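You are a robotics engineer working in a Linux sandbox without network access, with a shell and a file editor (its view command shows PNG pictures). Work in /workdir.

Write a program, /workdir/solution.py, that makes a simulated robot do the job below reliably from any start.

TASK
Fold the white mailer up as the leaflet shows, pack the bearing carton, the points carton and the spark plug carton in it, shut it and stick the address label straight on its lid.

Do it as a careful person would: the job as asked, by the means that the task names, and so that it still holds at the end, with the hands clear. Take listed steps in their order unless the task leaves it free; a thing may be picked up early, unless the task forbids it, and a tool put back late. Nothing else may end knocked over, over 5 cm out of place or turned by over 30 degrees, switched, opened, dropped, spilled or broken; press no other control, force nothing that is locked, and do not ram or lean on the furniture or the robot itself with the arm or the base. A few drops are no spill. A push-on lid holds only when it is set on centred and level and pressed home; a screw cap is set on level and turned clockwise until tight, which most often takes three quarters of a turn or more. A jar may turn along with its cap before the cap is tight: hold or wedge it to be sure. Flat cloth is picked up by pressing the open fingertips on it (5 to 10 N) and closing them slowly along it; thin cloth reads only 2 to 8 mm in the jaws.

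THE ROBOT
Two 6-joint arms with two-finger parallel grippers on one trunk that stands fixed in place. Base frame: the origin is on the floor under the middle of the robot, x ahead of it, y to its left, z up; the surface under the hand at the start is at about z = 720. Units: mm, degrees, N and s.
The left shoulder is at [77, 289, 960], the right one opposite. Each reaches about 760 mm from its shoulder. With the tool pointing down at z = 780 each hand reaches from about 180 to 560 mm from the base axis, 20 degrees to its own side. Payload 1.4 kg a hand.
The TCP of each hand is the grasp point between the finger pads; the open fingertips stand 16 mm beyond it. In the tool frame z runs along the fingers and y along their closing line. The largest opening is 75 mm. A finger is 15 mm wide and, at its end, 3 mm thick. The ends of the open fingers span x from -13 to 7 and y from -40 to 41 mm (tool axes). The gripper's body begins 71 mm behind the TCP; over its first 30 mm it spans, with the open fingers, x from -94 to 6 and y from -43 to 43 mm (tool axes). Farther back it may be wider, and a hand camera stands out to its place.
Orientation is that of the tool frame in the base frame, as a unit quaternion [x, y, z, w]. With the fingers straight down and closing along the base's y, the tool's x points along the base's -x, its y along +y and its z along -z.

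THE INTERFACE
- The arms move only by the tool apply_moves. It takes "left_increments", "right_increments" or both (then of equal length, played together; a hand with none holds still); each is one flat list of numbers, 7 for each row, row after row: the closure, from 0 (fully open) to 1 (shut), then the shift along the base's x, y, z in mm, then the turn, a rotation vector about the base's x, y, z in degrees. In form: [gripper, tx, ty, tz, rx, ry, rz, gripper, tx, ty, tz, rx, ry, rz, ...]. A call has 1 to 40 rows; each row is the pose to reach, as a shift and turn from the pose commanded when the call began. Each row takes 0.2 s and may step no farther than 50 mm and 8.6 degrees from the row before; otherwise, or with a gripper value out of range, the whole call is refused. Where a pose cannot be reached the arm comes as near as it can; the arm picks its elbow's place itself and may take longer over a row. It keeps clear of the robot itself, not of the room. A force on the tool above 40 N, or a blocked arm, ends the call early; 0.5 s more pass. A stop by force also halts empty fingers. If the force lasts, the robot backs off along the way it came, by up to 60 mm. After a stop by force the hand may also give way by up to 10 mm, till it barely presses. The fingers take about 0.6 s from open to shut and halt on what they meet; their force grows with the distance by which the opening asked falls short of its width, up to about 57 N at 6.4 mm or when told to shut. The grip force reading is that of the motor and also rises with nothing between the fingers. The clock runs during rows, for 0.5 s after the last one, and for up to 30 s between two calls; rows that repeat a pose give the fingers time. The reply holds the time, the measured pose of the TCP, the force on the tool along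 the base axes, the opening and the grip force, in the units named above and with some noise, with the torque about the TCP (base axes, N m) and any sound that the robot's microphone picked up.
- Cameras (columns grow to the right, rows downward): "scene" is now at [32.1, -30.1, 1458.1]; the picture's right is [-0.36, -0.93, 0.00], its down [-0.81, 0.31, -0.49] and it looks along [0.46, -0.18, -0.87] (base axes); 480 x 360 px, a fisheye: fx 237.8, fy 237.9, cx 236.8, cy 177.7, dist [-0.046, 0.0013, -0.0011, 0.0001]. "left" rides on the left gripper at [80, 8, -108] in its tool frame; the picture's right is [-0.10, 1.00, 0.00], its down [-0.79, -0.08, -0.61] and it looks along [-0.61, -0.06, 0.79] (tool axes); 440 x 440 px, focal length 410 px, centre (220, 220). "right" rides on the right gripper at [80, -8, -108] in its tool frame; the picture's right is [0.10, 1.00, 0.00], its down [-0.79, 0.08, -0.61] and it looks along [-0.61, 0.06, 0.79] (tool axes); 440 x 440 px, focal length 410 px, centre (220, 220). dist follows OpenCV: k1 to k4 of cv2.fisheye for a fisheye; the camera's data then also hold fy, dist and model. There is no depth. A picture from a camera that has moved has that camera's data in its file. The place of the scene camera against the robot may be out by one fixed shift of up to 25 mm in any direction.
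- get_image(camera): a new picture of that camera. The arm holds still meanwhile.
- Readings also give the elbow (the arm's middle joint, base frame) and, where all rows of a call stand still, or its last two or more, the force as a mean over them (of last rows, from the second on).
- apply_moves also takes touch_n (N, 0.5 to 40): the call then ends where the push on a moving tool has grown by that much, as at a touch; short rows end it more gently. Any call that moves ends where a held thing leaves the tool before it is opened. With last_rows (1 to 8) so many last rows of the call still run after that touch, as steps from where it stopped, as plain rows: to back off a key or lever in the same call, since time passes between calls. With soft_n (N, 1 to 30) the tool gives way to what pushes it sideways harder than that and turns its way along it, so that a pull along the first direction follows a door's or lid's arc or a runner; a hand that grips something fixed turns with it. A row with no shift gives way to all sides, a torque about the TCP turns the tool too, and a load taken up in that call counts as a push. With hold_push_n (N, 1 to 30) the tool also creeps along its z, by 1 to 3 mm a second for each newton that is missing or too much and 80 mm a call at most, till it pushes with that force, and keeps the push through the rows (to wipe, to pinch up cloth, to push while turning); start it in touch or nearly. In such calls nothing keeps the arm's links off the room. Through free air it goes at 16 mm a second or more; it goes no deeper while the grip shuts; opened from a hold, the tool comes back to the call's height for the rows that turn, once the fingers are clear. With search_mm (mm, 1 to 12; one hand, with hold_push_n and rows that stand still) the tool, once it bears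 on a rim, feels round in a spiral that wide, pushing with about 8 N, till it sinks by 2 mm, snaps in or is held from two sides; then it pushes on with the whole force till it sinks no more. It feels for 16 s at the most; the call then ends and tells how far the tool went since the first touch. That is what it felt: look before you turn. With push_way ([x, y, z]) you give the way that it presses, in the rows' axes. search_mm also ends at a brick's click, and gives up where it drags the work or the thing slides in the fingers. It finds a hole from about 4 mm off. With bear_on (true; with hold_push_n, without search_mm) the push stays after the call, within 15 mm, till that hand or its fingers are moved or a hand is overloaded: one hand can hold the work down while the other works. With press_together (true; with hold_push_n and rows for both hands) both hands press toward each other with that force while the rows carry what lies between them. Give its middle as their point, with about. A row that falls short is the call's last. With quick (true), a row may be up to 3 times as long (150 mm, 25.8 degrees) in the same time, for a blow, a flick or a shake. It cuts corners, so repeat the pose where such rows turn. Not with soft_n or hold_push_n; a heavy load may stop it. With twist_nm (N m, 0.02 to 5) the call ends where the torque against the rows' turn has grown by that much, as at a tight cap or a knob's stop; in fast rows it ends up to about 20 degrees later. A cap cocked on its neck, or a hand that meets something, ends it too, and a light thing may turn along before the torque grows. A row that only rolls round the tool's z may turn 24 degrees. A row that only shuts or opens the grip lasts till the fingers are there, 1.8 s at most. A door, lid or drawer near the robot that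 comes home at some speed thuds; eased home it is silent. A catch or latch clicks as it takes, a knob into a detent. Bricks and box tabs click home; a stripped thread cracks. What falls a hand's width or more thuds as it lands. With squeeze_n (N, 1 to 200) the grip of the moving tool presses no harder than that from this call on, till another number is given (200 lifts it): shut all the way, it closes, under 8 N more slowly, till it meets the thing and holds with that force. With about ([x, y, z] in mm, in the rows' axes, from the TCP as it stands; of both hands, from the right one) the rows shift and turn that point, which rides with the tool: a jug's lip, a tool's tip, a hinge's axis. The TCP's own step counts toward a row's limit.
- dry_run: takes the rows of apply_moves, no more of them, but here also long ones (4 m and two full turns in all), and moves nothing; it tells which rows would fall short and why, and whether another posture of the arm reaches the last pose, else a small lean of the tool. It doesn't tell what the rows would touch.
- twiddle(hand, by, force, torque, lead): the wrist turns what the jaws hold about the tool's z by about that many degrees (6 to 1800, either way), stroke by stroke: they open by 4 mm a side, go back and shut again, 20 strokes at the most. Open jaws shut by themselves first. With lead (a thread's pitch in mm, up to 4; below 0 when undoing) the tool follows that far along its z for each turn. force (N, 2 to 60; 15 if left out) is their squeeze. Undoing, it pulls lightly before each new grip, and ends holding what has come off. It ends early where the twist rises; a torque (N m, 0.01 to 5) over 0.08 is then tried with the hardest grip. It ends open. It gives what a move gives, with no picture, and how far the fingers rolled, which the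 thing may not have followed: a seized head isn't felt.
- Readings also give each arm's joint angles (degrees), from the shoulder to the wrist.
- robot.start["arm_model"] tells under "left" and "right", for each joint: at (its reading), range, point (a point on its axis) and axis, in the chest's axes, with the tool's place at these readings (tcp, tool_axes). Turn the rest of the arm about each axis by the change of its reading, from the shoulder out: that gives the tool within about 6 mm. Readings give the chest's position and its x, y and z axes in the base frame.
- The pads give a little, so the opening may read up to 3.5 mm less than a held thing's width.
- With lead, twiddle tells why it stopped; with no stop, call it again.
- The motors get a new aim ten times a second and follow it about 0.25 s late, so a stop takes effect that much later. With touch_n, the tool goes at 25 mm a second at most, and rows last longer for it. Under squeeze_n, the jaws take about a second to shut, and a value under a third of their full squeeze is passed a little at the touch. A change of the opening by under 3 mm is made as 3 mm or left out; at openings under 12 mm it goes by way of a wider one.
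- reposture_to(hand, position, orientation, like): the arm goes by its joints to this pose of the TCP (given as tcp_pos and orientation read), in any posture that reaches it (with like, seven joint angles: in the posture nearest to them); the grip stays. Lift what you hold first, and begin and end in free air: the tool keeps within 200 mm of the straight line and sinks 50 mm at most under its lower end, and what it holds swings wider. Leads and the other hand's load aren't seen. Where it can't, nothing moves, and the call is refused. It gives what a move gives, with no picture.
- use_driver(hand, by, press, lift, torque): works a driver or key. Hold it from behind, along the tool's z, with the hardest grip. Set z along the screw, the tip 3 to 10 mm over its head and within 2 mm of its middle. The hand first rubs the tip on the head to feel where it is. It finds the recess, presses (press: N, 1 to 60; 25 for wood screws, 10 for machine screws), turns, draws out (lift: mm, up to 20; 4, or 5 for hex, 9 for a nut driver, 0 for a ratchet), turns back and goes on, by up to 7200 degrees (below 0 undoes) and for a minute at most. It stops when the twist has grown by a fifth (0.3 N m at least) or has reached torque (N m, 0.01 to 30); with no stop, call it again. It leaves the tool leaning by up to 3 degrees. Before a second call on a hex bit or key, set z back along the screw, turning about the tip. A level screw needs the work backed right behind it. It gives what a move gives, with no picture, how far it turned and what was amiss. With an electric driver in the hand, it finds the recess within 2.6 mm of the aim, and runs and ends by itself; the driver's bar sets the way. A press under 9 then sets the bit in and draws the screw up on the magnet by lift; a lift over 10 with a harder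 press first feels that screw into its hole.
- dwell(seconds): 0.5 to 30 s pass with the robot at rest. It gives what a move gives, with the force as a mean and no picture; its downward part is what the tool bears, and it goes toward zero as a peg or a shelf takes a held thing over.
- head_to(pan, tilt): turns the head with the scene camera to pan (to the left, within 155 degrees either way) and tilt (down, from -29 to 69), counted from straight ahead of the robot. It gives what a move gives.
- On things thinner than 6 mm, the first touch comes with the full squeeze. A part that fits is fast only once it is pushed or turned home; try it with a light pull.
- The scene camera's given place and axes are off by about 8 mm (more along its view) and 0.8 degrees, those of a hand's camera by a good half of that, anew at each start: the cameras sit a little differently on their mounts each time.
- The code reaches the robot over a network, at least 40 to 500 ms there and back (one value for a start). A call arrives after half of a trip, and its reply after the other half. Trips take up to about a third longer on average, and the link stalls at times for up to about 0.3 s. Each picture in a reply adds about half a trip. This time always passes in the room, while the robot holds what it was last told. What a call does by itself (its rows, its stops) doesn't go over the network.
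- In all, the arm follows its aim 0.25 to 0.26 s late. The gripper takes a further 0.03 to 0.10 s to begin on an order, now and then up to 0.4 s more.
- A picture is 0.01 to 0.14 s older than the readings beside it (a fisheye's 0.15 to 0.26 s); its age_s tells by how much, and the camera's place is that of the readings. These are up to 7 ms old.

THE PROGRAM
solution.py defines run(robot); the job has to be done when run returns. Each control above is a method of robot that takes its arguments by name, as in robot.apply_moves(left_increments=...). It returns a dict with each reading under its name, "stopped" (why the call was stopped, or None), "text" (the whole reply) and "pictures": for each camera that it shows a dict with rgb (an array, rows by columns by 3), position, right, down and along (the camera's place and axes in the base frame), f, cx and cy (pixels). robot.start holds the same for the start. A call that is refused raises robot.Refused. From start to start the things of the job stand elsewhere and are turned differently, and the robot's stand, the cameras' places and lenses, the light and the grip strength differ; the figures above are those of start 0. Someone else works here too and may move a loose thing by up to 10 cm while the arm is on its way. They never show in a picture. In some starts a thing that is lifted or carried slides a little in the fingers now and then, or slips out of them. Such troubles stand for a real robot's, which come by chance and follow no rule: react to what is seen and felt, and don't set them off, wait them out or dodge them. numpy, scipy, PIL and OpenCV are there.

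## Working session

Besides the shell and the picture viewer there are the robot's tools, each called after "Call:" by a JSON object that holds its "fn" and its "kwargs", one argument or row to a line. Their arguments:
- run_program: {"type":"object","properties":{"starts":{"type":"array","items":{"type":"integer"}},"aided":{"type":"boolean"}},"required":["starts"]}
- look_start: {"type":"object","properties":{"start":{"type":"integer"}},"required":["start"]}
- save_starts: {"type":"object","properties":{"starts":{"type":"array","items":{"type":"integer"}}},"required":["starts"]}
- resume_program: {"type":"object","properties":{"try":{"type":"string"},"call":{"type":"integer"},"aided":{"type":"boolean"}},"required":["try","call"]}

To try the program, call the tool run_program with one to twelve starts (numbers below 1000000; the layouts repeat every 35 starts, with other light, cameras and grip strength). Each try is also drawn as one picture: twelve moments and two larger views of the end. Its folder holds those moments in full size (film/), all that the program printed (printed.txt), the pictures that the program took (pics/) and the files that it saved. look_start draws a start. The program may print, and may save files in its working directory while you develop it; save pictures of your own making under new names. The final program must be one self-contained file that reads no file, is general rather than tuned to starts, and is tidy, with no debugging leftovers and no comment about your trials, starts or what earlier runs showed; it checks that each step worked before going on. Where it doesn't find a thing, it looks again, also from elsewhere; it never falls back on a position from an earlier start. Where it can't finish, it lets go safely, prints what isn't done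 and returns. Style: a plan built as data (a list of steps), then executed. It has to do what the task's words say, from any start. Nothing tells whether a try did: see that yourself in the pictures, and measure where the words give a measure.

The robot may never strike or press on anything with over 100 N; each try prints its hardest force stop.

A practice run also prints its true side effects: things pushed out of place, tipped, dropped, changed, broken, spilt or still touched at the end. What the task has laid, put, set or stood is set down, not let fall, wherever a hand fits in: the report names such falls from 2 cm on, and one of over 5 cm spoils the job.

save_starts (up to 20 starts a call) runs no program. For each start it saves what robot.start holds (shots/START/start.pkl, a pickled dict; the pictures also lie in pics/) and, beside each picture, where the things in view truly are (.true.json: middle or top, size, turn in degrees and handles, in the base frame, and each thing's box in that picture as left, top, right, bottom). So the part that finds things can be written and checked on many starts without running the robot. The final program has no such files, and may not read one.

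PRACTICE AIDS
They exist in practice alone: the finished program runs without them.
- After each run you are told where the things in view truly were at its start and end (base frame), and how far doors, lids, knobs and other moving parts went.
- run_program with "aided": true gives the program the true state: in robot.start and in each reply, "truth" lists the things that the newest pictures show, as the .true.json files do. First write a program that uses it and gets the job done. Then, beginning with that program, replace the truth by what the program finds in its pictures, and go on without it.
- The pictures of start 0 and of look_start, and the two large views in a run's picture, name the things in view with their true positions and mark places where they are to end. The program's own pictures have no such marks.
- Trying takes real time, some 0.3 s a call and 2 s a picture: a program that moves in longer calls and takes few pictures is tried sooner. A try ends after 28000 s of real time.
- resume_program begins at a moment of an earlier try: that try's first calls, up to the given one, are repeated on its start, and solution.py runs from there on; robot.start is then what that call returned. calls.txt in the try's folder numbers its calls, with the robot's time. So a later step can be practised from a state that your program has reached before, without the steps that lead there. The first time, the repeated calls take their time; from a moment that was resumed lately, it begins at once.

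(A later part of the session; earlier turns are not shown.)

```bash
cd /workdir; cat src/a_geom.py src/b_arm.py src/b_box.py
```

```text
"""Fold a roll-end mailer, pack three cartons in it, shut it and stick the label on its lid.

Lengths are in mm, angles in degrees. A pose is a 4 x 4 matrix. The mailer's frame has its origin
on the table under the middle of the floor panel, x to the mailer's right and y toward its lid.
"""
import re
from copy import copy
from functools import partial
from itertools import islice, product

import cv2
import numpy as np
from scipy.ndimage import map_coordinates
from scipy.optimize import least_squares
from scipy.spatial import cKDTree
from scipy.spatial.transform import Rotation

TABLE = 720.0
CARD = 2.8
UP = np.array([0.0, 0.0, 1.0])


class Failed(Exception):
    """A step could not be done."""


class Moved(Failed):
    """The work no longer lies where the step found it."""


# ---------------------------------------------------------------- geometry

def unit(v):
    v = np.asarray(v, float)
    return v / np.linalg.norm(v, axis=-1, keepdims=True)


def wrap(angle):
    return (angle + 180.0) % 360.0 - 180.0


def cos(angle):
    return np.cos(np.radians(angle))


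def sin(angle):
    return np.sin(np.radians(angle))


def shift(x=0.0, y=0.0, z=0.0):
    T = np.eye(4)
    T[:3, 3] = x, y, z
    return T


def turn(axis, angle):
    T = np.eye(4)
    i, j = (axis + 1) % 3, (axis + 2) % 3
    T[i, i] = T[j, j] = cos(angle)
    T[j, i] = sin(angle)
    T[i, j] = -T[j, i]
    return T


def rx(angle):
    return turn(0, angle)


def ry(angle):
    return turn(1, angle)


def rz(angle):
    return turn(2, angle)


def nudge(v):
    """The pose given by a shift v[:3] and a rotation vector v[3:]."""
    T = shift(*v[:3])
    T[:3, :3] = cv2.Rodrigues(np.radians(np.asarray(v[3:6], float)))[0]
    return T


def rotvec(R):
    return Rotation.from_matrix(R[:3, :3]).as_rotvec(degrees=True)


def inv(T):
    I = np.eye(4)
    I[:3, :3] = T[:3, :3].T
    I[:3, 3] = -I[:3, :3] @ T[:3, 3]
    return I


def apply(T, points):
    return np.asarray(points, float) @ T[:3, :3].T + T[:3, 3]


def rotate(T, vectors):
    return np.asarray(vectors, float) @ T[:3, :3].T


def yaw_of(T):
    return np.degrees(np.arctan2(T[1, 0], T[0, 0]))


def on_table(x, y, yaw):
    return shift(x, y, TABLE) @ rz(yaw)


def blend(A, B, s):
    """The pose at the share s of the way from A to B."""
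    T = nudge(np.r_[0, 0, 0, s * rotvec(B @ inv(A))]) @ A
    T[:3, 3] = A[:3, 3] + s * (B[:3, 3] - A[:3, 3])
    return T


def gap(A, B):
    """The distance and the angle between two poses."""
    return np.linalg.norm(A[:3, 3] - B[:3, 3]), np.linalg.norm(rotvec(B @ inv(A)))


def tool(point, along, camera_side):
    """The pose of the fingertips at point, with the fingers running along the given direction."""
    z = unit(along)
    x = unit(np.asarray(camera_side, float) - z * np.dot(camera_side, z))
    T = shift(*point)
    T[:3, :3] = np.c_[x, np.cross(z, x), z]
    return T


def heading(azimuth, dip, roll):
    """The fingers point toward azimuth and dip below level; at roll 0 the camera is over them."""
    return rz(azimuth) @ ry(90 + dip) @ rz(180 + roll)


def by_finger(T, toward, width):
    """The pose at which one finger, the one farthest toward the given way, has its tip where T has its origin."""
    return T @ shift(0, -np.sign(T[:3, 1] @ toward) * (width / 2 + 2), 0)


def between(x, table):
    """The rest of a table's row, interpolated at the value x of its first column."""
    table = np.asarray(table, float)
    return [np.interp(x, table[:, 0], column) for column in table.T[1:]]


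def steps(first, last, step):
    """Even steps, none longer than step, from just after first to last."""
    return np.linspace(first, last, int(abs(last - first) / step - 1e-9) + 2)[1:]


# ---------------------------------------------------------------- arms

JOINT_RANGE = np.array([[-148, 173], [-88, 118], [28, 175], [-88, 88], [2, 178], [-118, 118]], float)
FRICTION = np.array([0.28, 1.08, 0.68, 0.6, 0.62, 0.62])     # how far each joint trails its aim
STIFFNESS = np.array([80.0, 80.0, 80.0, 10.0, 10.0, 10.0])   # N m / rad
YIELD = 0.6                                                  # the share of the sag that a push causes too
OPEN = 75.0
TIP = shift(1, 0, 16)                                        # between the fingertips, from the TCP
FLANGE = shift(166.3, 0, -44) @ ry(90)
MOST_LEAN = 25.0                                             # off a wanted pose that is out of reach
HAND = ((1, 2, 11, 6), (-2, 3, 0, 10), (-8, 6, -15, 16), (-14, 13, -38, 21), (-48, 13, -46, 20),     # x, y, z, radius
        (-14, 28, -71, 27), (-44, 28, -71, 27), (-75, 28, -71, 27), (-44, 0, -105, 33), (-44, 0, -135, 33), (-44, 0, -170, 36),
        (10, 0, -123, 11), (32, 0, -123, 11), (54, 0, -123, 11), (88, 8, -118, 21))

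# What an arm's readings are off by, and how far that may be: joint zeros, sag under the arm's own
# weight, the place and lean of its foot, and the seat of its camera.
ZERO, SAG, FOOT, MOUNT, GEAR = slice(0, 6), slice(6, 12), slice(12, 18), slice(18, 24), slice(24, 30)
ARM_MEAN = np.r_[np.zeros(6), 0, 0.07, 0.15, 1.0, 2.0, 0.5, np.zeros(4), -1.0, 0, np.zeros(12)]
ARM_SPREAD = np.r_[1.5, 1.5, 1.5, 3, 3, 3, 0.01, 0.05, 0.15, 0.5, 0.8, 0.5, 8, 5, 4, 0.5, 0.6, 0.01,
                   6, 4, 8, 0.6, 0.6, 0.6, 0.4, 0.2, 0.3, 0.3, 0.5, 0.1]


def chain(side, q):
    """The TCP's pose, and a point on each joint's axis and that axis, for the joint angles q."""
    links = ((shift(60, 300 * side, 960), 2, -side, q[0]), (shift(20), 1, 1, q[1]),
             (shift(z=264), 1, 1, q[2] - 90), (shift(245, 0, 60), 1, 1, q[3]),
             (shift(74), 2, side, q[4] - 90), (np.eye(4), 0, -side, q[5]))
    T, points, axes = np.eye(4), [], []
    for link, axis, sign, angle in links:
        T = T @ link @ turn(axis, sign * angle)
        points.append(T[:3, 3])
        axes.append(sign * T[:3, axis])
    return T @ FLANGE, np.array(points), np.array(axes)


def joints_for(side, T):
    """The joint angles for a TCP pose, and the room left to the nearest limit (below 0: out of reach)."""
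    wrist = apply(T, [-44, 0, -166.3]) - [60, 300 * side, 960]
    swing = np.degrees(np.arctan2(wrist[1], wrist[0]))
    z, wrist = rotate(rz(-swing), [T[:3, 2], wrist])
    q5 = 90 + side * np.degrees(np.arcsin(np.clip(z[1], -1, 1)))
    pitch = wrap(np.degrees(np.arctan2(-z[2], z[0])) - 90) + 90
    x, y = wrist[0] - 20 - 74 * cos(pitch), wrist[2] + 74 * sin(pitch)
    upper, fore, span = 264.0, np.hypot(245, 60), np.hypot(x, y)
    bend = np.arccos(np.clip((span ** 2 - upper ** 2 - fore ** 2) / (2 * upper * fore), -1, 1))
    q2 = np.degrees(np.arctan2(x, y) - np.arctan2(fore * np.sin(bend), upper + fore * np.cos(bend)))
    q3 = np.degrees(bend + np.arctan2(60, 245))
    roll = inv(rz(swing) @ ry(pitch) @ rz(side * (q5 - 90))) @ T @ ry(-90)
    q = np.array([-side * swing, q2, q3, pitch - q2 - q3 + 90, q5,
                  -side * np.degrees(np.arctan2(roll[2, 1], roll[1, 1]))])
    return q, min((q - JOINT_RANGE[:, 0]).min(), (JOINT_RANGE[:, 1] - q).min(), upper + fore - span)


def off_deck(side, q):
    """The room that the wrist, the camera and the open fingers have to the deck that stands out from the robot's trunk."""
    (x, _, z), *parts = apply(chain(side, q)[0], [(-44, 0, -166.3), (95, 0, -118), *product((-86, 0), (-58, 58), [-52])])
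    return np.array([max(x - 205, z - 975), *(max(x - 176, z - 920, 790 - z) for x, _, z in parts)]) / 2


def pose_of(position, *axes):
    T = shift(*position)
    u, _, v = np.linalg.svd(np.array(axes, float).T)
    T[:3, :3] = u @ v
    return T


class Arm:
    """One arm: its readings, what it was last told, and where its fingertips truly are."""

    def __init__(self, name, reply):
        self.name, self.side = name, 1 if name == "left" else -1
        self.errors = ARM_MEAN.copy()
        self.read(reply)
        picture = reply["pictures"][name]
        self.lens = inv(chain(self.side, self.q)[0]) @ pose_of(
            picture["position"], picture["right"], picture["down"], picture["along"])
        self.aim = self.q.copy()        # the joint angles last commanded
        self.lead = np.zeros(6)         # the part of the aim that overcomes the joints' friction
        self.goal = self.q.copy()       # the readings wanted
        self.push = np.zeros(6)         # the force and the torque (N mm) wanted at the fingertips
        self.extra = np.zeros(3)        # the part of that force that keeps them on their path
        self.width = min(self.opening, OPEN)
        self.adrift = False             # whether a row that fell short has left the aim unsure

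    def read(self, reply):
        if self.name + "_joint angles" in reply:
            self.q = np.delete(np.array(reply[self.name + "_joint angles"], float), 2)
            self.opening = reply[self.name + "_opening"]
            self.grip_force = reply[self.name + "_finger_force"]
            self.force = np.array(reply.get(self.name + "_mean force", reply[self.name + "_force"]), float)

    def bent(self, q, errors):
        """How far the links stand from the readings q."""
        T, points, axes = chain(self.side, q)
        weights = ((8.0, apply(T, [-35, 0, -120]), 6), (10.0, (points[2] + points[3]) / 2, 3), (5.0, points[3], 3))
        load = sum((np.arange(6) < reach) * (axes * np.cross(at - points, -newtons * UP)).sum(1)
                   for newtons, at, reach in weights) / 1000
        return errors[ZERO] + errors[SAG] * load + errors[GEAR] * (q - [30, 25, 90, 50, 90, 0]) / 60

    def foot(self, errors):
        shoulder = shift(60, 300 * self.side, 960)
        return shoulder @ nudge(errors[FOOT]) @ inv(shoulder)

    def tcp(self, q, errors):
        return self.foot(errors) @ chain(self.side, q + self.bent(q, errors))[0]

    def camera(self, q, errors):
        return self.tcp(q, errors) @ self.lens @ nudge(errors[MOUNT])

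    def tip_at(self, q):
        return self.tcp(q, self.errors) @ TIP

    @property
    def tip(self):
        torque = np.radians(self.aim - self.lead - self.q) * STIFFNESS
        return self.tip_at(self.q - YIELD * self.errors[SAG] * torque)

    @property
    def wanted(self):
        return self.tip_at(self.goal)

    def exact(self, tip):
        """The readings at which the fingertips truly have this pose, and the room left to the limits and the trunk."""
        true, room = joints_for(self.side, inv(self.foot(self.errors)) @ tip @ inv(TIP))
        q = true - self.bent(true - self.errors[ZERO], self.errors)
        q = true - self.bent(q, self.errors)
        return q, min(room, (q - JOINT_RANGE[:, 0]).min(), (JOINT_RANGE[:, 1] - q).min(), *off_deck(self.side, q))

    def room(self, *tips):
        return min(self.exact(tip)[1] for tip in tips)

    def solve(self, tip, push=np.zeros(6)):
        """The readings that bring the fingertips to this pose or, with the least lean, to its place."""
        q, room = self.exact(tip)
        give = self.give(q, push)
        low, high = JOINT_RANGE[:, 0] + 3 - np.minimum(give, 0), JOINT_RANGE[:, 1] - 3 - np.maximum(give, 0)
        on_deck = lambda q: np.minimum(off_deck(self.side, q + give) - 3, 0)
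        if room > 3 and (low < q).all() and (q < high).all() and not on_deck(q).any():
            return q

        def misses(q):
            T = self.tip_at(q)
            return np.r_[(T - tip)[:3, 3], 0.15 * rotvec(T @ inv(tip)), on_deck(q)]

        fit = least_squares(misses, np.clip(q, low + 0.1, high - 0.1), bounds=(low, high), ftol=1e-3, max_nfev=15)
        if np.linalg.norm(fit.fun) > 0.15 * MOST_LEAN:
            raise Failed("the %s hand can't reach %s" % (self.name, tip[:3, 3].round()))
        #@ LEANS.append((self.name,np.linalg.norm(fit.fun)/0.15))
        return fit.x

    def body(self, q, width):
        """Balls that cover the arm and its hand: their middles and radii."""
        T, points, axes = chain(self.side, q + self.bent(q, self.errors))
        hand = np.array([(x, y * s + width / 2 * s * (z > -60), z, r) for x, y, z, r in HAND for s in (-1, 1)])
        fore = points[3] - points[2]
        crook = points[2] + 0.057 * fore + 0.231 * np.cross(fore, axes[2])
        links = [np.linspace((*a, r), (*b, r), count) for a, b, r, count in (
            (points[1], points[2], 42, 8), (crook, points[3], 38, 9), (points[3], points[4], 38, 3),
            (points[4], points[4] + 66 * self.side * axes[4], 38, 3))]
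        balls = np.vstack([np.c_[apply(T, hand[:, :3]), hand[:, 3]], *links])
        return apply(self.foot(self.errors), balls[:, :3]), balls[:, 3]

    def give(self, q, push):
        """How far the joints' aim has to lie beyond q for the fingertips to push with this force and torque."""
        T, points, axes = chain(self.side, q)
        torque = (axes * (np.cross((T @ TIP)[:3, 3] - points, push[:3]) + push[3:])).sum(1) / 1000
        return np.degrees(torque / STIFFNESS) + YIELD * self.errors[SAG] * torque

    def stride(self, begin, end):
        return gap(chain(self.side, begin)[0], chain(self.side, end)[0])

    def increments(self, rows):
        """Rows of (joint aims, opening) as apply_moves takes them."""
        origin, flat = chain(self.side, self.aim)[0], []
        for aim, width in rows:
            T = chain(self.side, aim)[0]
            flat += [1 - width / OPEN, *(T[:3, 3] - origin[:3, 3]), *rotvec(T @ inv(origin))]
        return [float(v) for v in flat]

    def fall_short(self, before, report):
        """A row that is out of reach leaves the aim on the way to it from the row before. Gives the distance left."""
        missing = np.array(re.search(r"short by ([\d.]+) mm and ([\d.]+)", report).groups(), float)
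        share = missing @ (1, 3) / max(np.dot(self.stride(before, self.aim), (1, 3)), 1e-6)
        self.aim, self.adrift = self.aim + min(share, 1) * (before - self.aim), True
        return missing @ (1, 3)

    def softness(self):
        """How far the fingertips give way, in mm for each newton, as a 3 x 3 matrix."""
        return np.array([self.tip_at(self.goal + self.give(self.goal, push))[:3, 3] - self.wanted[:3, 3]
                         for push in np.eye(6)[:3]]).T


class Way:
    """A stretch of one hand's motion: where it ends, and its opening and push there.

    Along the direction loose, Rig.follow lets the push alone rule.
    """

    def __init__(self, tip=None, width=None, push=None, joints=None, loose=(0, 0, 0)):
        self.tip, self.width, self.joints, self.loose = tip, width, joints, np.array(loose, float)
        self.push = None if push is None else np.r_[push, np.zeros(6 - len(push))]

    def placed(self, frame, side):
        """This Way, given in frame, in the base frame; for side -1 its mirror image."""
        T = frame @ np.diag([side, 1, 1, 1])
        tip = None if self.tip is None else T @ self.tip @ np.diag([1, side, 1, 1])
        push = None if self.push is None else np.r_[rotate(T, self.push[:3]), side * rotate(T, self.push[3:])]
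        return Way(tip, self.width, push, self.joints, rotate(T, self.loose))


def as_way(step):
    return step if isinstance(step, Way) else Way(step)


SLACK = Way(push=(0, 0, 0))


class Rig:
    """The robot's two arms, moved so that the true fingertips follow given paths."""

    def __init__(self, robot):
        self.robot = robot
        self.left, self.right = Arm("left", robot.start), Arm("right", robot.start)
        self.arms = (self.left, self.right)
        self.heard, self.calls = "", 0
        self.jolts = []                 # the counts of calls at the last stops by force

    def call(self, control, **arguments):
        self.calls += 1
        reply = getattr(self.robot, control)(**arguments)
        for arm in self.arms:
            arm.read(reply)
        self.heard += str(reply.get("heard") or "")
        return reply

    def wait(self, seconds=0.5):
        self.resume(self.call("dwell", seconds=seconds)["stopped"])

    def send(self, aims, **options):
        """Plays rows of (joint aims, opening) for one or both arms."""
        arms, rows = list(aims), list(zip(*aims.values()))
        while rows:
            played = [(0, [(arm.aim, arm.width) for arm in arms])]          # each with the count of rows done by then
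            for number, row in enumerate(rows):
                last = played[-1][1]
                size = max(max(np.divide(arm.stride(a[0], b[0]), (45, 7.5))) for arm, a, b in zip(arms, last, row))
                played += [(number + (s == 1), [(a[0] + s * (b[0] - a[0]), b[1]) for a, b in zip(last, row)])
                           for s in np.linspace(0, 1, int(size) + 2)[1:]]
            played = played[:41]
            reply = self.call("apply_moves", **options, **{
                arm.name + "_increments": arm.increments([row[k] for _, row in played[1:]]) for k, arm in enumerate(arms)})
            short = {arm: reply[key] for arm in arms for key in reply if key.startswith(arm.name + " hand out of reach")}
            ended = re.search(r"row (\d+)", reply["stopped"] or "".join(short.values()))
            played = played[:1 + int(ended.group(1))] if ended else played
            for arm, end in zip(arms, played[-1][1]):
                arm.aim, arm.width = end
            self.resume(reply["stopped"])
            for arm, report in () if reply["stopped"] else short.items():
                if arm.fall_short(played[-2][1][arms.index(arm)][0], report) > (60 if arm.push.any() else 22):
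                    raise Failed("a pose is out of reach: " + report)
            rows = rows[max(played[-1][0], bool(short)):]

    def resume(self, stop):
        """A stop makes both arms slack. After a passing jolt, they take up their aims again, gently."""
        if stop:
            #@ print('   stop dev',*[(a.name[0],a.aim-a.q,np.round(gap(a.tip_at(a.aim),a.tip_at(a.q))),a.q.round()) for a in self.arms])
            aims = {arm: [(q, arm.width) for q in np.linspace(arm.q, arm.aim, 8)[1:]] for arm in self.arms}
            for arm in self.arms:
                arm.aim, arm.adrift = arm.q.copy(), False
            if "left the tool" not in stop:
                self.jolts = [call for call in self.jolts if call > self.calls - 8] + [self.calls]
                if "blocked" in stop or len(self.jolts) > 2:
                    raise Failed("a move was cut short: " + stop)
            self.send(aims)

    def anchor(self, arm):
        """Gives a free hand its pose outright, so that its aim is sure again."""
        T = chain(arm.side, arm.goal)[0]
        self.call("reposture_to", hand=arm.name, position=T[:3, 3].tolist(), like=np.insert(arm.goal, 2, 0).tolist(),
                  orientation=Rotation.from_matrix(T[:3, :3]).as_quat().tolist())
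        arm.aim, arm.lead, arm.adrift = arm.goal, np.zeros(6), False

    def grip(self, arm, width, squeeze=200):
        self.send({arm: [(arm.aim, width)]}, squeeze_n=squeeze)
        self.wait()

    def move(self, paths, speed=120.0, **options):
        """Moves one or both hands through lists of Ways, stretch by stretch in step."""
        paths = {arm: list(map(as_way, ways)) for arm, ways in paths.items()}
        aims = {arm: [] for arm in paths}
        state = {arm: (arm.goal, arm.width, arm.push, arm.lead) for arm in paths}
        for k in range(max(map(len, paths.values()))):
            ways = {arm: ways[k] if k < len(ways) else Way() for arm, ways in paths.items()}
            count = max(self.rows_for(arm, state[arm], way, speed) for arm, way in ways.items())
            for arm, way in ways.items():
                q0, width0, push0, lead = state[arm]
                width = width0 if way.width is None else way.width
                push = push0 if way.push is None else way.push
                q, begin = q0, arm.tip_at(q0)
                notches = max(1, abs(width - width0) // 3.2)            # the jaws make no smaller steps
                for s in np.arange(1, count + 1) / count:
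                    last, pushing = q, push0 + s * (push - push0)
                    if way.joints is not None:
                        q = q0 + s * (way.joints - q0)
                    else:
                        q = arm.solve(begin if way.tip is None else blend(begin, way.tip, s), pushing)
                    lead, give = np.clip(lead + 12 * (q - last), -FRICTION, FRICTION), arm.give(q, pushing)
                    #@ LOADS.append((arm.name,round(np.abs(give[3:]).max(),1),round(np.abs(give[:3]).max(),1)))
                    aims[arm].append((q + lead + give, width0 + np.floor(s * notches) / notches * (width - width0)))
                state[arm] = q, width, push, lead
        for arm in paths:
            arm.goal, _, arm.push, arm.lead = state[arm]
            arm.extra = arm.extra * arm.push.any()
        self.send(aims, **options)

    def follow(self, paths, most=6.0, speed=80.0, **options):
        """As move, but with up to so many newtons more, where the work holds the fingertips off their path."""
        for k in range(max(map(len, paths.values()))):
            step = {}
            for arm, ways in paths.items():
                way = as_way(ways[min(k, len(ways) - 1)])
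                firm = np.eye(3) - np.outer(way.loose, way.loose)
                extra = firm @ (arm.extra + 0.8 * np.linalg.solve(
                    firm @ arm.softness() @ firm + np.eye(3), (arm.wanted - arm.tip)[:3, 3]))
                arm.extra = extra * min(1.0, most / max(np.linalg.norm(extra), 1e-6))
                step[arm] = [Way(way.tip, way.width, np.r_[arm.extra, 0, 0, 0] + (0 if way.push is None else way.push))]
            self.move(step, speed, **options)

    @staticmethod
    def rows_for(arm, state, way, speed):
        q0, width, push, _ = state
        begin = arm.tip_at(q0)
        end = way.tip if way.tip is not None else begin if way.joints is None else arm.tip_at(way.joints)
        distance, angle = gap(begin, end)
        swing = np.abs(arm.exact(end)[0] - q0).max()
        rows = max(distance / (0.2 * speed), max(angle, swing) / min(0.05 * speed, 5.0))
        if way.joints is not None:
            rows = max(rows, np.abs(way.joints - q0)[:3].sum() / (0.025 * speed))
        if way.width is not None:
            rows = max(rows, abs(way.width - width) / (0.4 * speed))
        if way.push is not None:
            rows = max(rows, np.linalg.norm((way.push - push) / [2, 2, 2, 150, 150, 150]))
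        return max(1, int(np.ceil(rows)))

    def settle(self, *arms, within=0.8, tries=4):
        """Trims the aim of free hands till the readings are the wanted ones."""
        for _ in range(tries):
            self.wait()
            aims = {}
            for arm in arms:
                distance, angle = gap(arm.tip, arm.wanted)
                if distance > within or angle > within:
                    miss = arm.goal - arm.q
                    onward = np.sign(miss) == np.sign(arm.lead)
                    trimmed = np.where(onward, arm.lead + miss, np.sign(miss) * 0.85 * FRICTION)
                    arm.lead = np.where(np.abs(miss) > 0.12, np.clip(trimmed, -3, 3), arm.lead)
                    aims[arm] = [(arm.goal + arm.lead + arm.give(arm.goal, arm.push), arm.width)]
            if not aims:
                return
            self.send(aims)


# ---------------------------------------------------------------- the mailer

def mirrored(half):
    return list(half) + [(-x, y) for x, y in half[::-1] if x]


def flipped(outline, sx=1, sy=1):
    return [(sx * x, sy * y) for x, y in outline[::sx * sy]]


def list_panels():
    """Each panel of the flat blank: its parent, a point of its crease, the way it runs from there, its outline."""
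    panels = {
        "floor": (None, None, None, mirrored([(103.3, -61.5), (103.3, 61.5)])),
        "front": ("floor", (0, -61.5), (0, -1), mirrored(
            [(0, -111.5), (4, -112.3), (7.2, -114.5), (9.3, -118), (10, -122.3), (99.8, -122.3), (99.8, -61.5)])),
        "back": ("floor", (0, 61.5), (0, 1), mirrored([(99.8, 61.5), (99.8, 122.4)])),
        "lid": ("back", (0, 122.4), (0, 1), mirrored([(92, 122.4), (92, 242.4)])),
        "tuck": ("lid", (0, 242.4), (0, 1), mirrored(
            [(87.8, 242.4), (87.8, 277), (86.3, 283.5), (82, 290), (76, 294.8), (68, 297.3)]))}
    ear = [(99.8, 64.3), (153.7, 64.3), (157.6, 68), (157.6, 104.2), (133, 118.4), (99.8, 120.7)]
    for side, s in (("left", -1), ("right", 1)):
        for name, parent, x, outline in (
                ("front ear", "front", 99.8, flipped(ear, 1, -1)), ("back ear", "back", 99.8, ear),
                ("outer", "floor", 103.3, [(103.3, -63.3), (164.3, -63.3), (164.3, 63.3), (103.3, 63.3)]),
                ("top", side + " outer", 164.3, [(164.3, -59), (171.1, -59), (171.1, 59), (164.3, 59)]),
                ("inner", side + " top", 171.1, [(171.1, -59), (230.3, -56), (230.3, 56), (171.1, 59)]),
                ("wing", "lid", 92, [(92, 123.5), (97, 123.5), (101, 126.7), (109, 130.6), (115.3, 135.3), (121.7, 141.5),
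                                     (133.6, 157), (144.2, 176), (144.2, 217.7), (92, 235.8)])):
            panels[side + " " + name] = parent, (s * x, 0), (s, 0), flipped(outline, s)
    return panels


PANELS = list_panels()


def flat_crease(name):
    """A frame on a panel's crease in the flat blank: x runs out along the panel, z to the mailer's inside."""
    _, point, way, _ = PANELS[name]
    return shift(*point, CARD / 2) @ rz(np.degrees(np.arctan2(way[1], way[0])))


def folded(name, angles):
    """The pose that takes a panel's points from the flat blank to their place with the creases at these angles."""
    if PANELS[name][0] is None:
        return np.eye(4)
    return crease(name, angles) @ ry(-angles.get(name, 0.0)) @ inv(flat_crease(name))


def crease(name, angles):
    """Where that frame of a panel's crease is with the other creases at these angles."""
    return folded(PANELS[name][0], angles) @ flat_crease(name)
```

```bash
cd /workdir; cat src/e_job.py src/e_place.py src/k_plan.py
```

```text
# ---------------------------------------------------------------- the robot at the table

HEAD = dict(pan=0.0, tilt=58.0)
CREASES = {      # how far each kind may have sprung since it was last seen, and the angles that it may stand at
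    "front": (4, 0, 100), "back": (4, 0, 100), "lid": (5, -60, 100), "tuck": (6, 0, 140), "ear": (10, -60, 100),
    "wing": (8, -30, 140), "inner": (6, 0, 110), "outer": (2, 0, 100), "top": (3, 0, 100)}


def face_points(faces, step=12.0):
    """Points on the edges of faces, and on the lines from there to their middles."""
    rims = [apply(T, np.vstack([edge_points(polygon, min(step, np.ptp(polygon, axis=0).max() - 1))[0],
                                np.c_[polygon, np.zeros(len(polygon))]])) for T, polygon in faces]
    return np.vstack([np.linspace(rim, rim.mean(0), 3, endpoint=False).reshape(-1, 3) for rim in rims])


def footprint(polygons):
    """The cells of the map that some outlines cover."""
    mask = np.zeros(GRID.shape[:2], np.uint8)
    for polygon in polygons:
        cv2.fillPoly(mask, [np.round(cell(polygon) * 8).astype(np.int32)], 1, shift=3)
    return mask > 0


def laid(T, polygon):
    return apply(T, np.c_[polygon, np.zeros(len(polygon))])


def distance_to(cells):
    """A function that gives how far points lie from some cells of the map."""
    distances = PITCH * np.minimum(cv2.distanceTransform((~cells).astype(np.uint8), cv2.DIST_L2, 5), 200)
    return lambda points: sample(distances, cell(points))


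class Job:
    """The robot, and what it knows of the things on the table."""

    def __init__(self, robot):
        self.rig = Rig(robot)
        self.left, self.right = self.arms = self.rig.arms
        self.survey = Survey(self.arms)
        self.masks = {}             # where each hand's open fingers leave its camera's view free
        self.frame = None           # the mailer's
        self.angles = {}            # of its creases that have been bent
        self.cartons = list_cartons()       # those that are still on the table
        self.label = None           # its frame on the feeder
        self.table = self.tall = self.clutter = np.zeros(GRID.shape[:2], bool)
        self.scene = None, None     # the count of calls when the newest scene picture was taken, and that picture
        self.setbacks = 0           # how often the present step has failed
        self.backdrop = 1.0         # where the scene camera has the bare table behind the mailer

    def other(self, arm):
        return self.right if arm is self.left else self.left

    # Looking

    def look(self, arm=None):
        """A picture from an arm's camera or from the scene camera, with its corrected pose."""
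        name = arm.name if arm else "scene"
        if not arm and self.scene[0] == self.rig.calls:
            return copy(self.scene[1])
        self.rig.wait()
        view = View(self.rig.call("get_image", camera=name)["pictures"][name])
        if arm:
            view.given, view.pose = arm.q, arm.camera(arm.q, arm.errors)
            view.free = self.masks.get(arm, view.free)
        else:
            view.given, view.pose = view.pose, view.pose @ nudge(self.survey.scene_error)
        for seen in self.arms:
            if seen is not arm:
                view.hide(*seen.body(seen.q, seen.opening))
        #@ log_view(self,view,name)
        if not arm:
            self.scene = self.rig.calls, view
        return copy(view)

    def locate(self, *unsure, guesses=({},)):
        """Finds the mailer anew, and the angles of its creases; those named may stand at any angle."""
        for attempt in range(2):
            view = self.look()
            view.free = view.free * self.backdrop
            frame, angles, share = max((self.fit(view, self.frame, unsure, {**self.angles, **guess}) for guess in guesses),
                                       key=lambda fit: fit[2])
            if share < 0.92:
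                frame, angles, share = self.fit(view, frame, unsure, angles)
            if share < 0.85:
                other = seek(view, [(np.clip(2 * view.card, 0, 1), lambda T: mailer_faces(T, self.angles))],
                             self.frame, 126, range(-35, 36, 5), 6.0)
                frame, angles, share = max((frame, angles, share), self.fit(view, other, unsure), key=lambda fit: fit[2])
            #@ log_locate(self,frame,angles,share,unsure)
            if share > 0.55:
                self.frame, self.angles = frame, angles
                return
            self.park()
        raise Failed("the mailer isn't seen as it should be")

    def fit(self, view, frame, unsure, angles=None):
        angles = dict(angles or self.angles)
        for _ in range(2 if unsure else 1):
            for name in unsure:
                angles[name] = best_angle(view, frame, angles, name, np.arange(*CREASES[name.split()[-1]][1:], 8.0))
                angles[name] = best_angle(view, frame, angles, name, angles[name] + np.arange(-6, 7, 2.0))
            frame, angles, share = fit_mailer(view, frame, angles, {name: CREASES[name.split()[-1]][0] for name in angles})
        return frame, angles, share

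    def confirm(self):
        """With a hand on its way to the mailer: checks that it still lies there."""
        before = self.frame
        self.locate()
        if max(np.divide(gap(before, self.frame), (15, 6))) > 1:
            raise Moved("the mailer has been moved")

    def find(self, finder, what):
        """Looks for a thing with the scene camera, then with the hands' cameras from round the table."""
        where = grown(self.table, -4)
        frame = finder(self.look(), where)
        if frame is None:
            self.park()
            frame = finder(self.look(), where)
        for arm in self.arms:
            for x, y, azimuth in ((330, 430, 60), (470, 400, 20), (420, 220, 0)):
                if frame is None:
                    self.swing_to(arm, Way(shift(x, y * arm.side, TABLE + 280) @ heading(azimuth * arm.side, 95, 180), OPEN))
                    frame = finder(self.look(arm), where)
            if frame is None:
                self.park(arm)
        if frame is None:
            raise Failed("the %s isn't found" % what)
        return frame

    def map_table(self):
        """Finds the table and all that stands on it."""
        self.park()
        view = self.look()
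        self.table = find_table(view)
        self.label = self.find(find_label, "label")
        for carton in self.cartons:
            carton.frame = self.find(carton.find, carton.name)
        loose = grown(view.cover(blank_faces(self.frame) + [f for c in self.cartons for f in c.faces(c.frame)]), 4)
        feeder = view.cover(feeder_faces(self.label) + label_faces(self.label))
        other = grown((view.foreign > 0.6) & ~loose & (view.free > 0), -1)
        self.tall = grown(grown(view.plan(other & ~grown(feeder, 4)) > 0.5, -2) & grown(self.table, -8), 3)
        self.clutter = self.tall | footprint(laid(*face) for face in feeder_faces(self.label) + label_faces(self.label))
        top = view.cover([(shift(z=TABLE), cv2.convexHull(np.float32(GRID[self.table][:, :2]))[:, 0])])
        self.backdrop = 1.0 - grown(other | (feeder > 0) | (top == 0), 2)
        #@ log_map(self,view)

    # Moving through free air

    def obstacles(self, but=None):
        faces = mailer_faces(self.frame, self.angles)[::2] if self.frame is not None else []
        if self.label is not None:
            faces += feeder_faces(self.label) + label_faces(self.label)
        for carton in self.cartons:
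            faces += carton.faces(carton.frame) if carton is not but and carton.frame is not None else []
        rim = GRID[self.tall & ~grown(self.tall, -1)][::3]
        return cKDTree(np.vstack([rim + (0.15 * z, 0, TABLE + z) for z in range(10, 300, 30)] + ([face_points(faces)] if faces else [[UP]])))

    def clearance(self, arm, q, width, obstacles, load=0.0):
        """How far an arm, with a load of that radius in its fingers, keeps from the things, the table and the other arm."""
        middles, radii = arm.body(q, width)
        other = self.other(arm)
        others, sizes = other.body(other.goal, other.width)
        tip = arm.tip_at(q)[:3, 3]
        return min((obstacles.query(middles)[0] - radii).min(), (middles[:, 2] - radii).min() - TABLE,
                   (np.linalg.norm(middles[:, None] - others, axis=2) - radii[:, None] - sizes).min(),
                   obstacles.query(tip)[0] - load)

    def swing_to(self, arm, way, carrying=None):
        """Takes a hand by its joints to a pose, over whatever stands between."""
        way, obstacles = as_way(way), self.obstacles(carrying)
        width = max(arm.width, way.width or 0)
        load = max(carrying.size) / 2 if carrying else 0
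        clear = lambda q: self.clearance(arm, q, width, obstacles, load)
        end = arm.solve(way.tip)
        needed, routes = min(14, clear(arm.goal) - 2, clear(end) - 2), []
        for rise in (0, 25, 50, 90, 140, 200):
            level = min(arm.wanted[2, 3], way.tip[2, 3]) + rise
            try:
                route = [arm.solve(shift(z=max(level - T[2, 3], rise / 2)) @ T) for T in (arm.wanted, way.tip) if rise] + [end]
            except Failed:
                continue
            routes.append((min(clear(q) for a, b in zip([arm.goal] + route, route)
                               for q in np.linspace(a, b, 3 + int(np.abs(b - a).max() / 6))), route))
            if routes[-1][0] >= needed:
                break
        least, route = max(routes, key=lambda found: found[0])
        #@ if least<needed: print('   tight swing',arm.name,round(least),round(needed),way.tip[:3,3].round())
        self.rig.move({arm: [Way(joints=q) for q in route[:-1]] + [Way(width=way.width, joints=end)]}, 120 if carrying else 200)
        if arm.adrift and not carrying and clear(end) > 30:
            self.rig.anchor(arm)

    def park(self, *arms):
        for arm in arms or sorted(self.arms, key=lambda arm: -arm.wanted[2, 3]):
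            rest = tool((230, 500 * arm.side, 930), -UP, rotate(rz(45 * arm.side), (-1, 0, 0)))
            if gap(arm.wanted, rest)[0] > 5:
                self.swing_to(arm, rest)

    # Paths at the mailer are given in its frame and as for the left hand; the right hand mirrors them.

    def placed(self, paths):
        return {arm: [as_way(way).placed(self.frame, arm.side) for way in ways] for arm, ways in paths.items()}

    def handiest(self, arm, choices, ways_for):
        """The first of some choices whose ways a hand reaches with room to spare, or else the one with the most room."""
        return max(choices, key=lambda choice: min(8, arm.room(*(way.tip for way in self.placed({arm: ways_for(choice)})[arm]))))

    def move(self, arm, *ways, **options):
        self.rig.move(self.placed({arm: ways}), **options)

    def follow(self, arm, *ways, **options):
        self.rig.follow(self.placed({arm: ways}), **options)

    def swing(self, arm, way, carrying=None):
        self.swing_to(arm, self.placed({arm: [way]})[arm][0], carrying)

    def draw_back(self, arm, distance, **options):
        self.rig.move({arm: [SLACK, arm.wanted @ shift(z=-distance)]}, **options)

    def stand_off(self, *arms):
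        """Takes hands to where they wait beside the mailer without hiding it."""
        for arm in arms:
            self.swing_to(arm, shift(330, np.clip(self.frame[1, 3], -40, 120) + 370 * arm.side, TABLE + 190)
                          @ heading(15 * arm.side, 80, 180))

    def let_go(self):
        """Brings both hands clear, whatever they were doing."""
        for arm in self.arms:
            arm.goal, arm.push, arm.extra = arm.q.copy(), np.zeros(6), np.zeros(3)
            self.rig.move({arm: [SLACK]})
        for arm in sorted(self.arms, key=lambda arm: -arm.wanted[2, 3]):
            for act in (lambda: self.rig.grip(arm, min(arm.opening + 16, OPEN)), lambda: self.draw_back(arm, 70, speed=50),
                        lambda: self.park(arm)):
                try:
                    act()
                except Failed:
                    arm.goal = arm.q.copy()

    # Calibration

    def survey_poses(self, arm, count):
        """Varied poses, well over the table, from which a hand's camera sees the blank."""
        random, poses, obstacles = np.random.default_rng(len(self.survey.sightings)), [], self.obstacles()
        while len(poses) < count:
            T = rz(random.uniform(-80, 20) * arm.side) @ ry(180 - random.uniform(-20, 45)) @ rx(random.uniform(-25, 25))
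            T = T @ rz(random.uniform(-100, 100))
            camera = T @ inv(TIP) @ arm.lens
            target = apply(self.frame, [random.uniform(-130, 130), random.uniform(-60, 170), 0])
            T[:3, 3] = target - rotate(camera, [0, -0.2, 1]) * random.uniform(230, 340) - camera[:3, 3]
            q, room = arm.exact(T)
            if room > 12 and camera[2, 2] < -0.55 and T[2, 3] > TABLE + 115 and T[0, 3] > 230:
                if self.clearance(arm, q, OPEN, obstacles) > 45:
                    poses.append(q)
        route = [arm.goal]
        while poses:
            route.append(poses.pop(int(np.argmin([np.abs(q - route[-1]).max() for q in poses]))))
        return route[1:]

    def sight_blank(self):
        """Finds the flat blank with the scene camera."""
        self.park()
        view = self.look()
        frame, share = find_blank(view)
        if share < 0.55:
            raise Failed("the flat mailer isn't found")
        return frame, view

    def calibrate(self, count):
        """Learns the errors of the arms and cameras from pictures of the blank where it lies now."""
        survey = self.survey
        self.frame, scene = self.sight_blank()
        survey.places.append([*self.frame[:2, 3], yaw_of(self.frame)])
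        survey.add(None, scene, scene.given, *match_blank(scene, self.frame, 3)[:2])
        for arm in self.arms:
            views = []
            for q in self.survey_poses(arm, count):
                self.swing_to(arm, Way(arm.tip_at(q), OPEN))
                views.append(self.look(arm))
            if gap(self.sight_blank()[0], on_table(*survey.places[-1]))[0] > 8:
                raise Moved("the mailer has been moved")
            if arm not in self.masks:
                tips, hand = find_tips(views)
                survey.tips[arm], self.masks[arm] = (views[0], tips), 1.0 - grown(hand, 3).astype(np.float32)
            used = 0
            for view in views:
                view.free, view.pose = self.masks[arm], arm.camera(view.given, arm.errors)
                frame, information, share = match_blank(view, on_table(*survey.places[-1]), 45 if used < 3 else 15)
                if share > 0.7:
                    survey.add(arm, view, view.given, frame, information)
                    sizes = survey.solve()
                    used += 1
            #@ print('   cal',arm.name,used,sizes.round(1))
            if used < count / 2:
                raise Failed("the %s hand's camera doesn't see the blank well" % arm.name)
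< truncated lines 294-359 >
...venly from A to B."""
    return [blend(A @ PIVOT, B @ PIVOT, s) @ inv(PIVOT) for s in np.linspace(0, 1, count)]


def drag(job, target):
    """One stroke: both hands press on the flat blank and slide it to target."""
    frames = between_frames(job.frame, target, 3 + int(max(np.divide(gap(job.frame @ PIVOT, target @ PIVOT), (20, 8)))))
    middle, on_top = frames[len(frames) // 2], distance_to(~job.table)
    points = np.array([(x, y, CARD) for x in range(-140, 141, 10) for y in range(-100, 221, 10)
                       if cv2.pointPolygonTest(np.float32(BLANK), (x, y), True) > 13])
    points = points[np.minimum(on_top(apply(job.frame, points)), on_top(apply(target, points))) > 25]
    paths = {}
    for arm in job.arms:
        x, y, _ = (middle @ PIVOT)[:3, 3]
        astray = np.linalg.norm(apply(middle, points) - (np.clip(x, 350, 480), y + 145 * arm.side, TABLE), axis=1)
        cramped = np.maximum(350 - np.min([apply(T, points)[:, 0] for T in frames], 0), 0)
        point = points[(astray + 3 * cramped).argmin()]
        paths[arm] = [shift(*apply(T, point)) @ heading(-5 * arm.side, 72, 180) for T in frames]
        job.swing_to(arm, Way(shift(z=45) @ paths[arm][0], 0))
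    job.rig.move({arm: [shift(z=6) @ path[0]] for arm, path in paths.items()})
    job.rig.settle(*job.arms, within=1.5, tries=2)
    job.rig.move({arm: [path[0], Way(push=-7 * UP)] for arm, path in paths.items()}, 40)
    job.rig.follow({arm: [Way(T, push=3.8 * unit((T - last)[:3, 3] + 1e-6) - 7 * UP, loose=UP) for last, T in zip(path, path[1:])]
                    + [Way(path[-1], push=3 * unit((path[-1] - path[-2])[:3, 3] + 1e-6) - 7 * UP, loose=UP)] * 2
                    for arm, path in paths.items()}, most=3, speed=60)
    #@ [brief(job,'dragged',a,'') for a in job.arms]
    job.rig.move({arm: [Way(push=-6 * UP), SLACK, shift(z=40) @ path[-1]] for arm, path in paths.items()})
    job.frame = target


def shove(job, arm, target):
    """Slides the mailer by its standing front wall."""
    jaws = lambda height=0: shift(-35, -62, 36 + height) @ heading(0, 75, 180)
    job.swing(arm, Way(jaws(80), 40))
    job.confirm()
    job.move(arm, jaws(80), jaws())
    job.rig.settle(arm)
    job.rig.grip(arm, 0, 20)
    job.frame = target
    job.move(arm, jaws(), speed=50)
    job.rig.settle(arm)
    job.rig.grip(arm, 40)
    job.move(arm, jaws(80))


def bring(job, station):
    """Brings the mailer to a station, after taking the cartons out of its way and out of that of later stages."""
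    for _ in range(16):
        job.park()
        job.locate()
        flat, there, place = job.angles.get("front", 0) < 45, station.suits(job), station.place(job)
        route = [job.frame] + ([] if there else drag_route(job, place) if flat else [place])
        swept = [laid(T, polygon) for A, B in zip(route, route[1:] + route[-1:]) for T in between_frames(A, B, 8)
                 for polygon in (station.card if there or not flat else [BLANK])]
        for later in STATIONS[STATIONS.index(station):]:
            swept += [laid(T, polygon) for T in [later.place(job)] for polygon in later.card]
        if clear_cartons(job, footprint(swept)):
            continue
        if there:
            return
        if flat:
            drag(job, route[1])
        else:
            shove(job, job.right if max(T[1, 3] for T in route) < 110 else job.left, place)
    raise Failed("the mailer doesn't get to its place")


# ---------------------------------------------------------------- the cartons

def reach_of(job, arm, grasp, width, obstacles):
    """How well a hand can come to a grasp: the least of its room to its limits and to the things round it."""
    room = arm.room(grasp, grasp @ shift(z=-70), shift(z=40) @ grasp)
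    if room < 3:
        return room
    raised = shift(z=14) @ grasp
    return min(room, *(job.clearance(arm, arm.exact(T)[0], min(width + 24, OPEN), obstacles) for T in (raised, raised @ shift(z=-60))))


def packing_hand(job, carton, frame, obstacles):
    """The hand, and the carton's frame among its like turns, that serve best for packing it; and how well."""
    arm = job.left if frame[1, 3] > 0 else job.right
    grasp, width = carton.packing_grasp
    reach, turn = max((reach_of(job, arm, frame @ rz(turn) @ grasp, width, obstacles), turn) for turn in carton.like_turns())
    return arm, frame @ rz(turn), reach


def pick(job, arm, carton, grasp, width):
    """Takes a carton from the table, after a close look at it."""
    job.swing_to(arm, Way(carton.frame @ grasp @ shift(z=-70), OPEN))
    job.rig.settle(arm, within=1.5, tries=2)
    view = job.look(arm)
    seen = carton.find(view, np.linalg.norm(GRID - carton.frame[:3, 3] * (1, 1, 0), axis=2) < 70)
    if seen is None:
        raise Moved("the %s isn't where it was" % carton.name)
    seen = fit_place(view, view.foreign, carton.faces, seen, 5.0)[0]
    seen = min((seen @ rz(turn) for turn in carton.like_turns()), key=lambda T: gap(T, carton.frame)[1])
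    #@ if not globals().get('MOCK'): print('   close look',carton.name,(seen-carton.frame)[:3,3],round(wrap(yaw_of(seen)-yaw_of(carton.frame)),1),carton.note)
    if max(np.divide(gap(seen, carton.frame), (28, 20))) > 1:
        raise Moved("the %s has been moved" % carton.name)
    job.rig.move({arm: [Way(seen @ grasp @ shift(z=-35), min(width + 24, OPEN))]})
    job.rig.settle(arm)
    job.rig.move({arm: [seen @ grasp]}, 60)
    job.rig.settle(arm, tries=2)
    for squeeze in (11, 14, 17):
        #@ squeeze+=X.get('more',0)
        job.rig.grip(arm, 0, squeeze)
        job.rig.wait()
        #@ print('   gripped',squeeze,arm.opening,arm.grip_force)
        if arm.grip_force > 8:
            break
    check_held(arm, carton, width)
    job.rig.move({arm: [shift(z=22) @ seen @ grasp]}, 60)


def check_held(arm, carton, width):
    if not width - 6 < arm.opening < width + 3:
        raise Failed("the %s isn't in the fingers" % carton.name)


def set_down(job, arm, carton, frame, grasp, width):
    job.rig.move({arm: [shift(z=7) @ frame @ grasp]}, 60)
    job.rig.settle(arm)
    check_held(arm, carton, width)
    job.rig.move({arm: [shift(z=-2.5) @ frame @ grasp]}, 30)
    job.rig.grip(arm, width + 7)
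    carton.frame = frame


def move_aside(job, carton, swept):
    """Sets a carton down clear of the swept cells, and turned as the packing grasp needs."""
    obstacles = job.obstacles(carton)
    others = footprint(laid(c.frame, rectangle(*c.size[:2])) for c in job.cartons if c is not carton)
    rim = edge_points(rectangle(*carton.size[:2]), 10)[0]
    limits = [(distance_to(cells), least) for cells, least in ((swept, 40), (job.clutter, 45), (others, 45), (~job.table, 22))]
    here = carton.frame[:3, 3]
    side = 1 if here[1] > 0 else -1
    spots = [(x, y, yaw) for x in range(260, 661, 20) for y in range(-600, 641, 20) for yaw in range(-40, 41, 20)]
    cost = lambda x, y, yaw: (0.4 * np.hypot(x - here[0], y - here[1]) + np.hypot(x - 420, y - 330 * side)
                              + abs(yaw - np.degrees(np.arctan2(y - 300 * side, x - 60))))
    grasps = []
    for arm, turn, dip, roll, ahead in product(job.arms, range(0, 360, 90), (90, 70, 55, 45), (0, 180), (0, -0.25)):
        grasp, width = carton.grasp(dip, ahead, turn, roll)
        if width < 65:
            reach = reach_of(job, arm, carton.frame @ grasp, width, obstacles)
            grasps.append((min(reach, 10) + dip / 50 + 8 * ahead - width / 20 + arm.side * side, arm, grasp, width))
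    grasps.sort(key=lambda option: -option[0])
    places = (on_table(*spot) for spot in sorted(spots, key=lambda spot: cost(*spot)))
    places = (T for T in places if all(room(apply(T, rim)).min() > least for room, least in limits))
    places = list(islice((T for T in places if packing_hand(job, carton, T, obstacles)[2] > 8), 12))
    for (merit, arm, grasp, width), place, turn in product(grasps[:12], places, carton.like_turns()):
        end = place @ rz(turn)
        if reach_of(job, arm, end @ grasp, width, obstacles) > 5:
            #@ print('   aside',carton.name,here,round(yaw_of(carton.frame)),'->',place[:2,3],round(yaw_of(place)),arm.name,round(merit),width)
            pick(job, arm, carton, grasp, width)
            job.swing_to(arm, shift(z=22) @ end @ grasp, carton)
            set_down(job, arm, carton, end, grasp, width)
            job.rig.move({arm: [Way(width=min(width + 24, OPEN)), shift(z=50) @ end @ grasp]})
            return
    raise Failed("there is no free place for the " + carton.name)


def clear_cartons(job, swept):
    """Moves one carton that lies in or at the swept cells, if there is one; tells whether it did."""
    room = distance_to(swept)
    for carton in job.cartons:
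        carton.frame = job.find(carton.find, carton.name)
    for carton in job.cartons:
        if room(laid(carton.frame, rectangle(*carton.size[:2]))).min() < 14:
            move_aside(job, carton, swept)
            return True
    return False


def inside(job):
    """The cells of the map over the mailer's floor."""
    return footprint([laid(job.frame, box(-85, 85, -55, 55))])


def is_packed(job, carton):
    packed = carton.coloured(job.look(), inside(job))[0] > 0.12
    if packed:
        job.cartons.remove(carton)
    return packed


def pack(job, carton):
    carton.frame = job.find(carton.find, carton.name)
    arm, frame, reach = packing_hand(job, carton, carton.frame, job.obstacles(carton))
    if reach < 4:
        move_aside(job, carton, footprint(laid(job.frame, polygon) for polygon in SHUTTING.card))
        arm, frame, reach = packing_hand(job, carton, carton.frame, job.obstacles(carton))
    grasp, width = carton.packing_grasp
    carton.frame = frame
    pick(job, arm, carton, grasp, width)
    over = lambda x, y, z: job.frame @ shift(x, y, z) @ rz(90) @ grasp
    (x, y), beside = carton.slot, -175 * arm.side
    job.swing_to(arm, over(beside, -35, 25), carton)
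    job.locate()
    check_held(arm, carton, width)
    job.rig.move({arm: [over(beside, -35, 76), over(x, min(y, 0), 76), over(x, y, 70)]}, 100)
    job.rig.settle(arm, within=1.5, tries=2)
    set_down(job, arm, carton, job.frame @ shift(x, y, CARD) @ rz(90), grasp, width)
    #@ brief(job,'set',arm,arm.name)
    job.rig.move({arm: [over(x, y, 66), over(x, min(y, 0), 76), over(beside, -35, 90)]}, 100)
    job.stand_off(arm)


# ---------------------------------------------------------------- the plan

class Step:
    """One step of the job: what to do, where the mailer lies for it, and how to tell that it worked.

    bends gives, for each crease that the step moves, its usual angle afterwards, and the least and most allowed.
    """

    def __init__(self, title, action, *arguments, bends=None, check=None, at=None, tries=3):
        self.title, self.action, self.arguments = title, action, arguments
        self.bends, self.check, self.at, self.tries = bends or {}, check, at, tries
        self.usual = {name: angles[0] for name, angles in self.bends.items()}

    def do(self, job):
        if self.at:
            bring(job, self.at)
        self.action(job, *self.arguments)
        job.angles.update(self.usual)
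        if self.at or self.bends:
            job.locate(*self.bends)
        for name, (_, *limits) in self.bends.items():
            if limits and not limits[0] <= job.angles[name] <= limits[1]:
                raise Failed("the %s stands at %.0f degrees" % (name, job.angles[name]))
        if self.check and not self.check(job, *self.arguments):
            raise Failed("it isn't seen to be done")


def look_round(job):
    job.rig.call("head_to", **HEAD)
    job.frame = job.sight_blank()[0]
    job.map_table()


def learn_errors(job, count):
    job.calibrate(count)
    job.map_table()


def side_steps(arm, station):
    side = arm.name
    return [Step("fold the %s ears in" % side, fold_ears, arm, at=station,
                 bends={side + " front ear": (92, 40, 120), side + " back ear": (92, 40, 120),
                        "front": (90, 74, 110), "back": (90, 74, 110)}),
            Step("roll the %s wall over" % side, fold_side, arm, at=station,
                 bends={side + " outer": (90, 80, 100), side + " top": (80,), side + " inner": (100, 60, 160)})]


def make_plan(job):
    left, right = job.arms
    return [
        Step("find the things", look_round),
        Step("check the arms and cameras", learn_errors, 9),
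        Step("lay the mailer ready", learn_errors, 7, at=FLAT),
        Step("lift the right wall's edge", prise_side, right, at=FLAT),
        Step("lift the left wall's edge", prise_side, left, at=FLAT),
        Step("lift the front wall's edge", prise_front, left, at=FLAT),
        Step("fold the front wall up", fold_front, left,
             bends={"left front ear": (-30,), "right front ear": (-30,), "front": (84, 68, 110)}),
        Step("lift the left wing's edge", prise_wing, left),
        Step("fold the back wall up", fold_back, left,
             bends={"left wing": (5,), "left back ear": (-20,), "right back ear": (-20,), "back": (85, 68, 110), "lid": (0,)}),
        *side_steps(left, LEFT_SIDE),
        *side_steps(right, RIGHT_SIDE),
        *[Step("pack the " + carton.name, pack, carton, at=SHUTTING, check=is_packed, tries=5) for carton in job.cartons],
        Step("fold the left wing in", fold_wing, left, at=SHUTTING, bends={"left wing": (103, 93, 160)}),
        Step("fold the right wing in", fold_wing, right, at=SHUTTING, bends={"right wing": (103, 93, 160)}),
        Step("fold the tuck in", fold_tuck, right, bends={"lid": (-5,), "tuck": (58, 35, 110)}),
        Step("shut the lid", shut_lid, right, check=lid_is_shut),
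        Step("stick the label on", stick_label, right, check=label_is_on)]


def carry_out(job, step):
    """Tries a step till it works. After a setback the hands let go, and the step goes on from what is then seen."""
    before, disturbed = {name: job.angles.get(name, 0.0) for name in step.bends}, False
    for job.setbacks in range(step.tries):
        try:
            if disturbed and step.bends:
                job.locate(*step.bends, guesses=(before, step.usual))
            step.do(job)
            return True
        except (Failed, job.rig.robot.Refused) as trouble:
            print("Trouble as I tried to %s: %s." % (step.title, trouble))
            #@ if not globals().get('MOCK'): show(job,'trouble','scene','left','right')
            #@ if STRICT and not isinstance(trouble,Moved) and not re.search('slipped|in the fingers',str(trouble)): return False
            disturbed = disturbed or not isinstance(trouble, Moved)
            job.let_go()
    return False


def run(robot):
    job = Job(robot)
    plan = make_plan(job)
    for number, step in enumerate(plan):
        if not carry_out(job, step):
            print("Not done: " + "; ".join(step.title for step in plan[number:]) + ".")
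            return
    job.park()
    print("The mailer is folded, packed, shut and labelled.")
```

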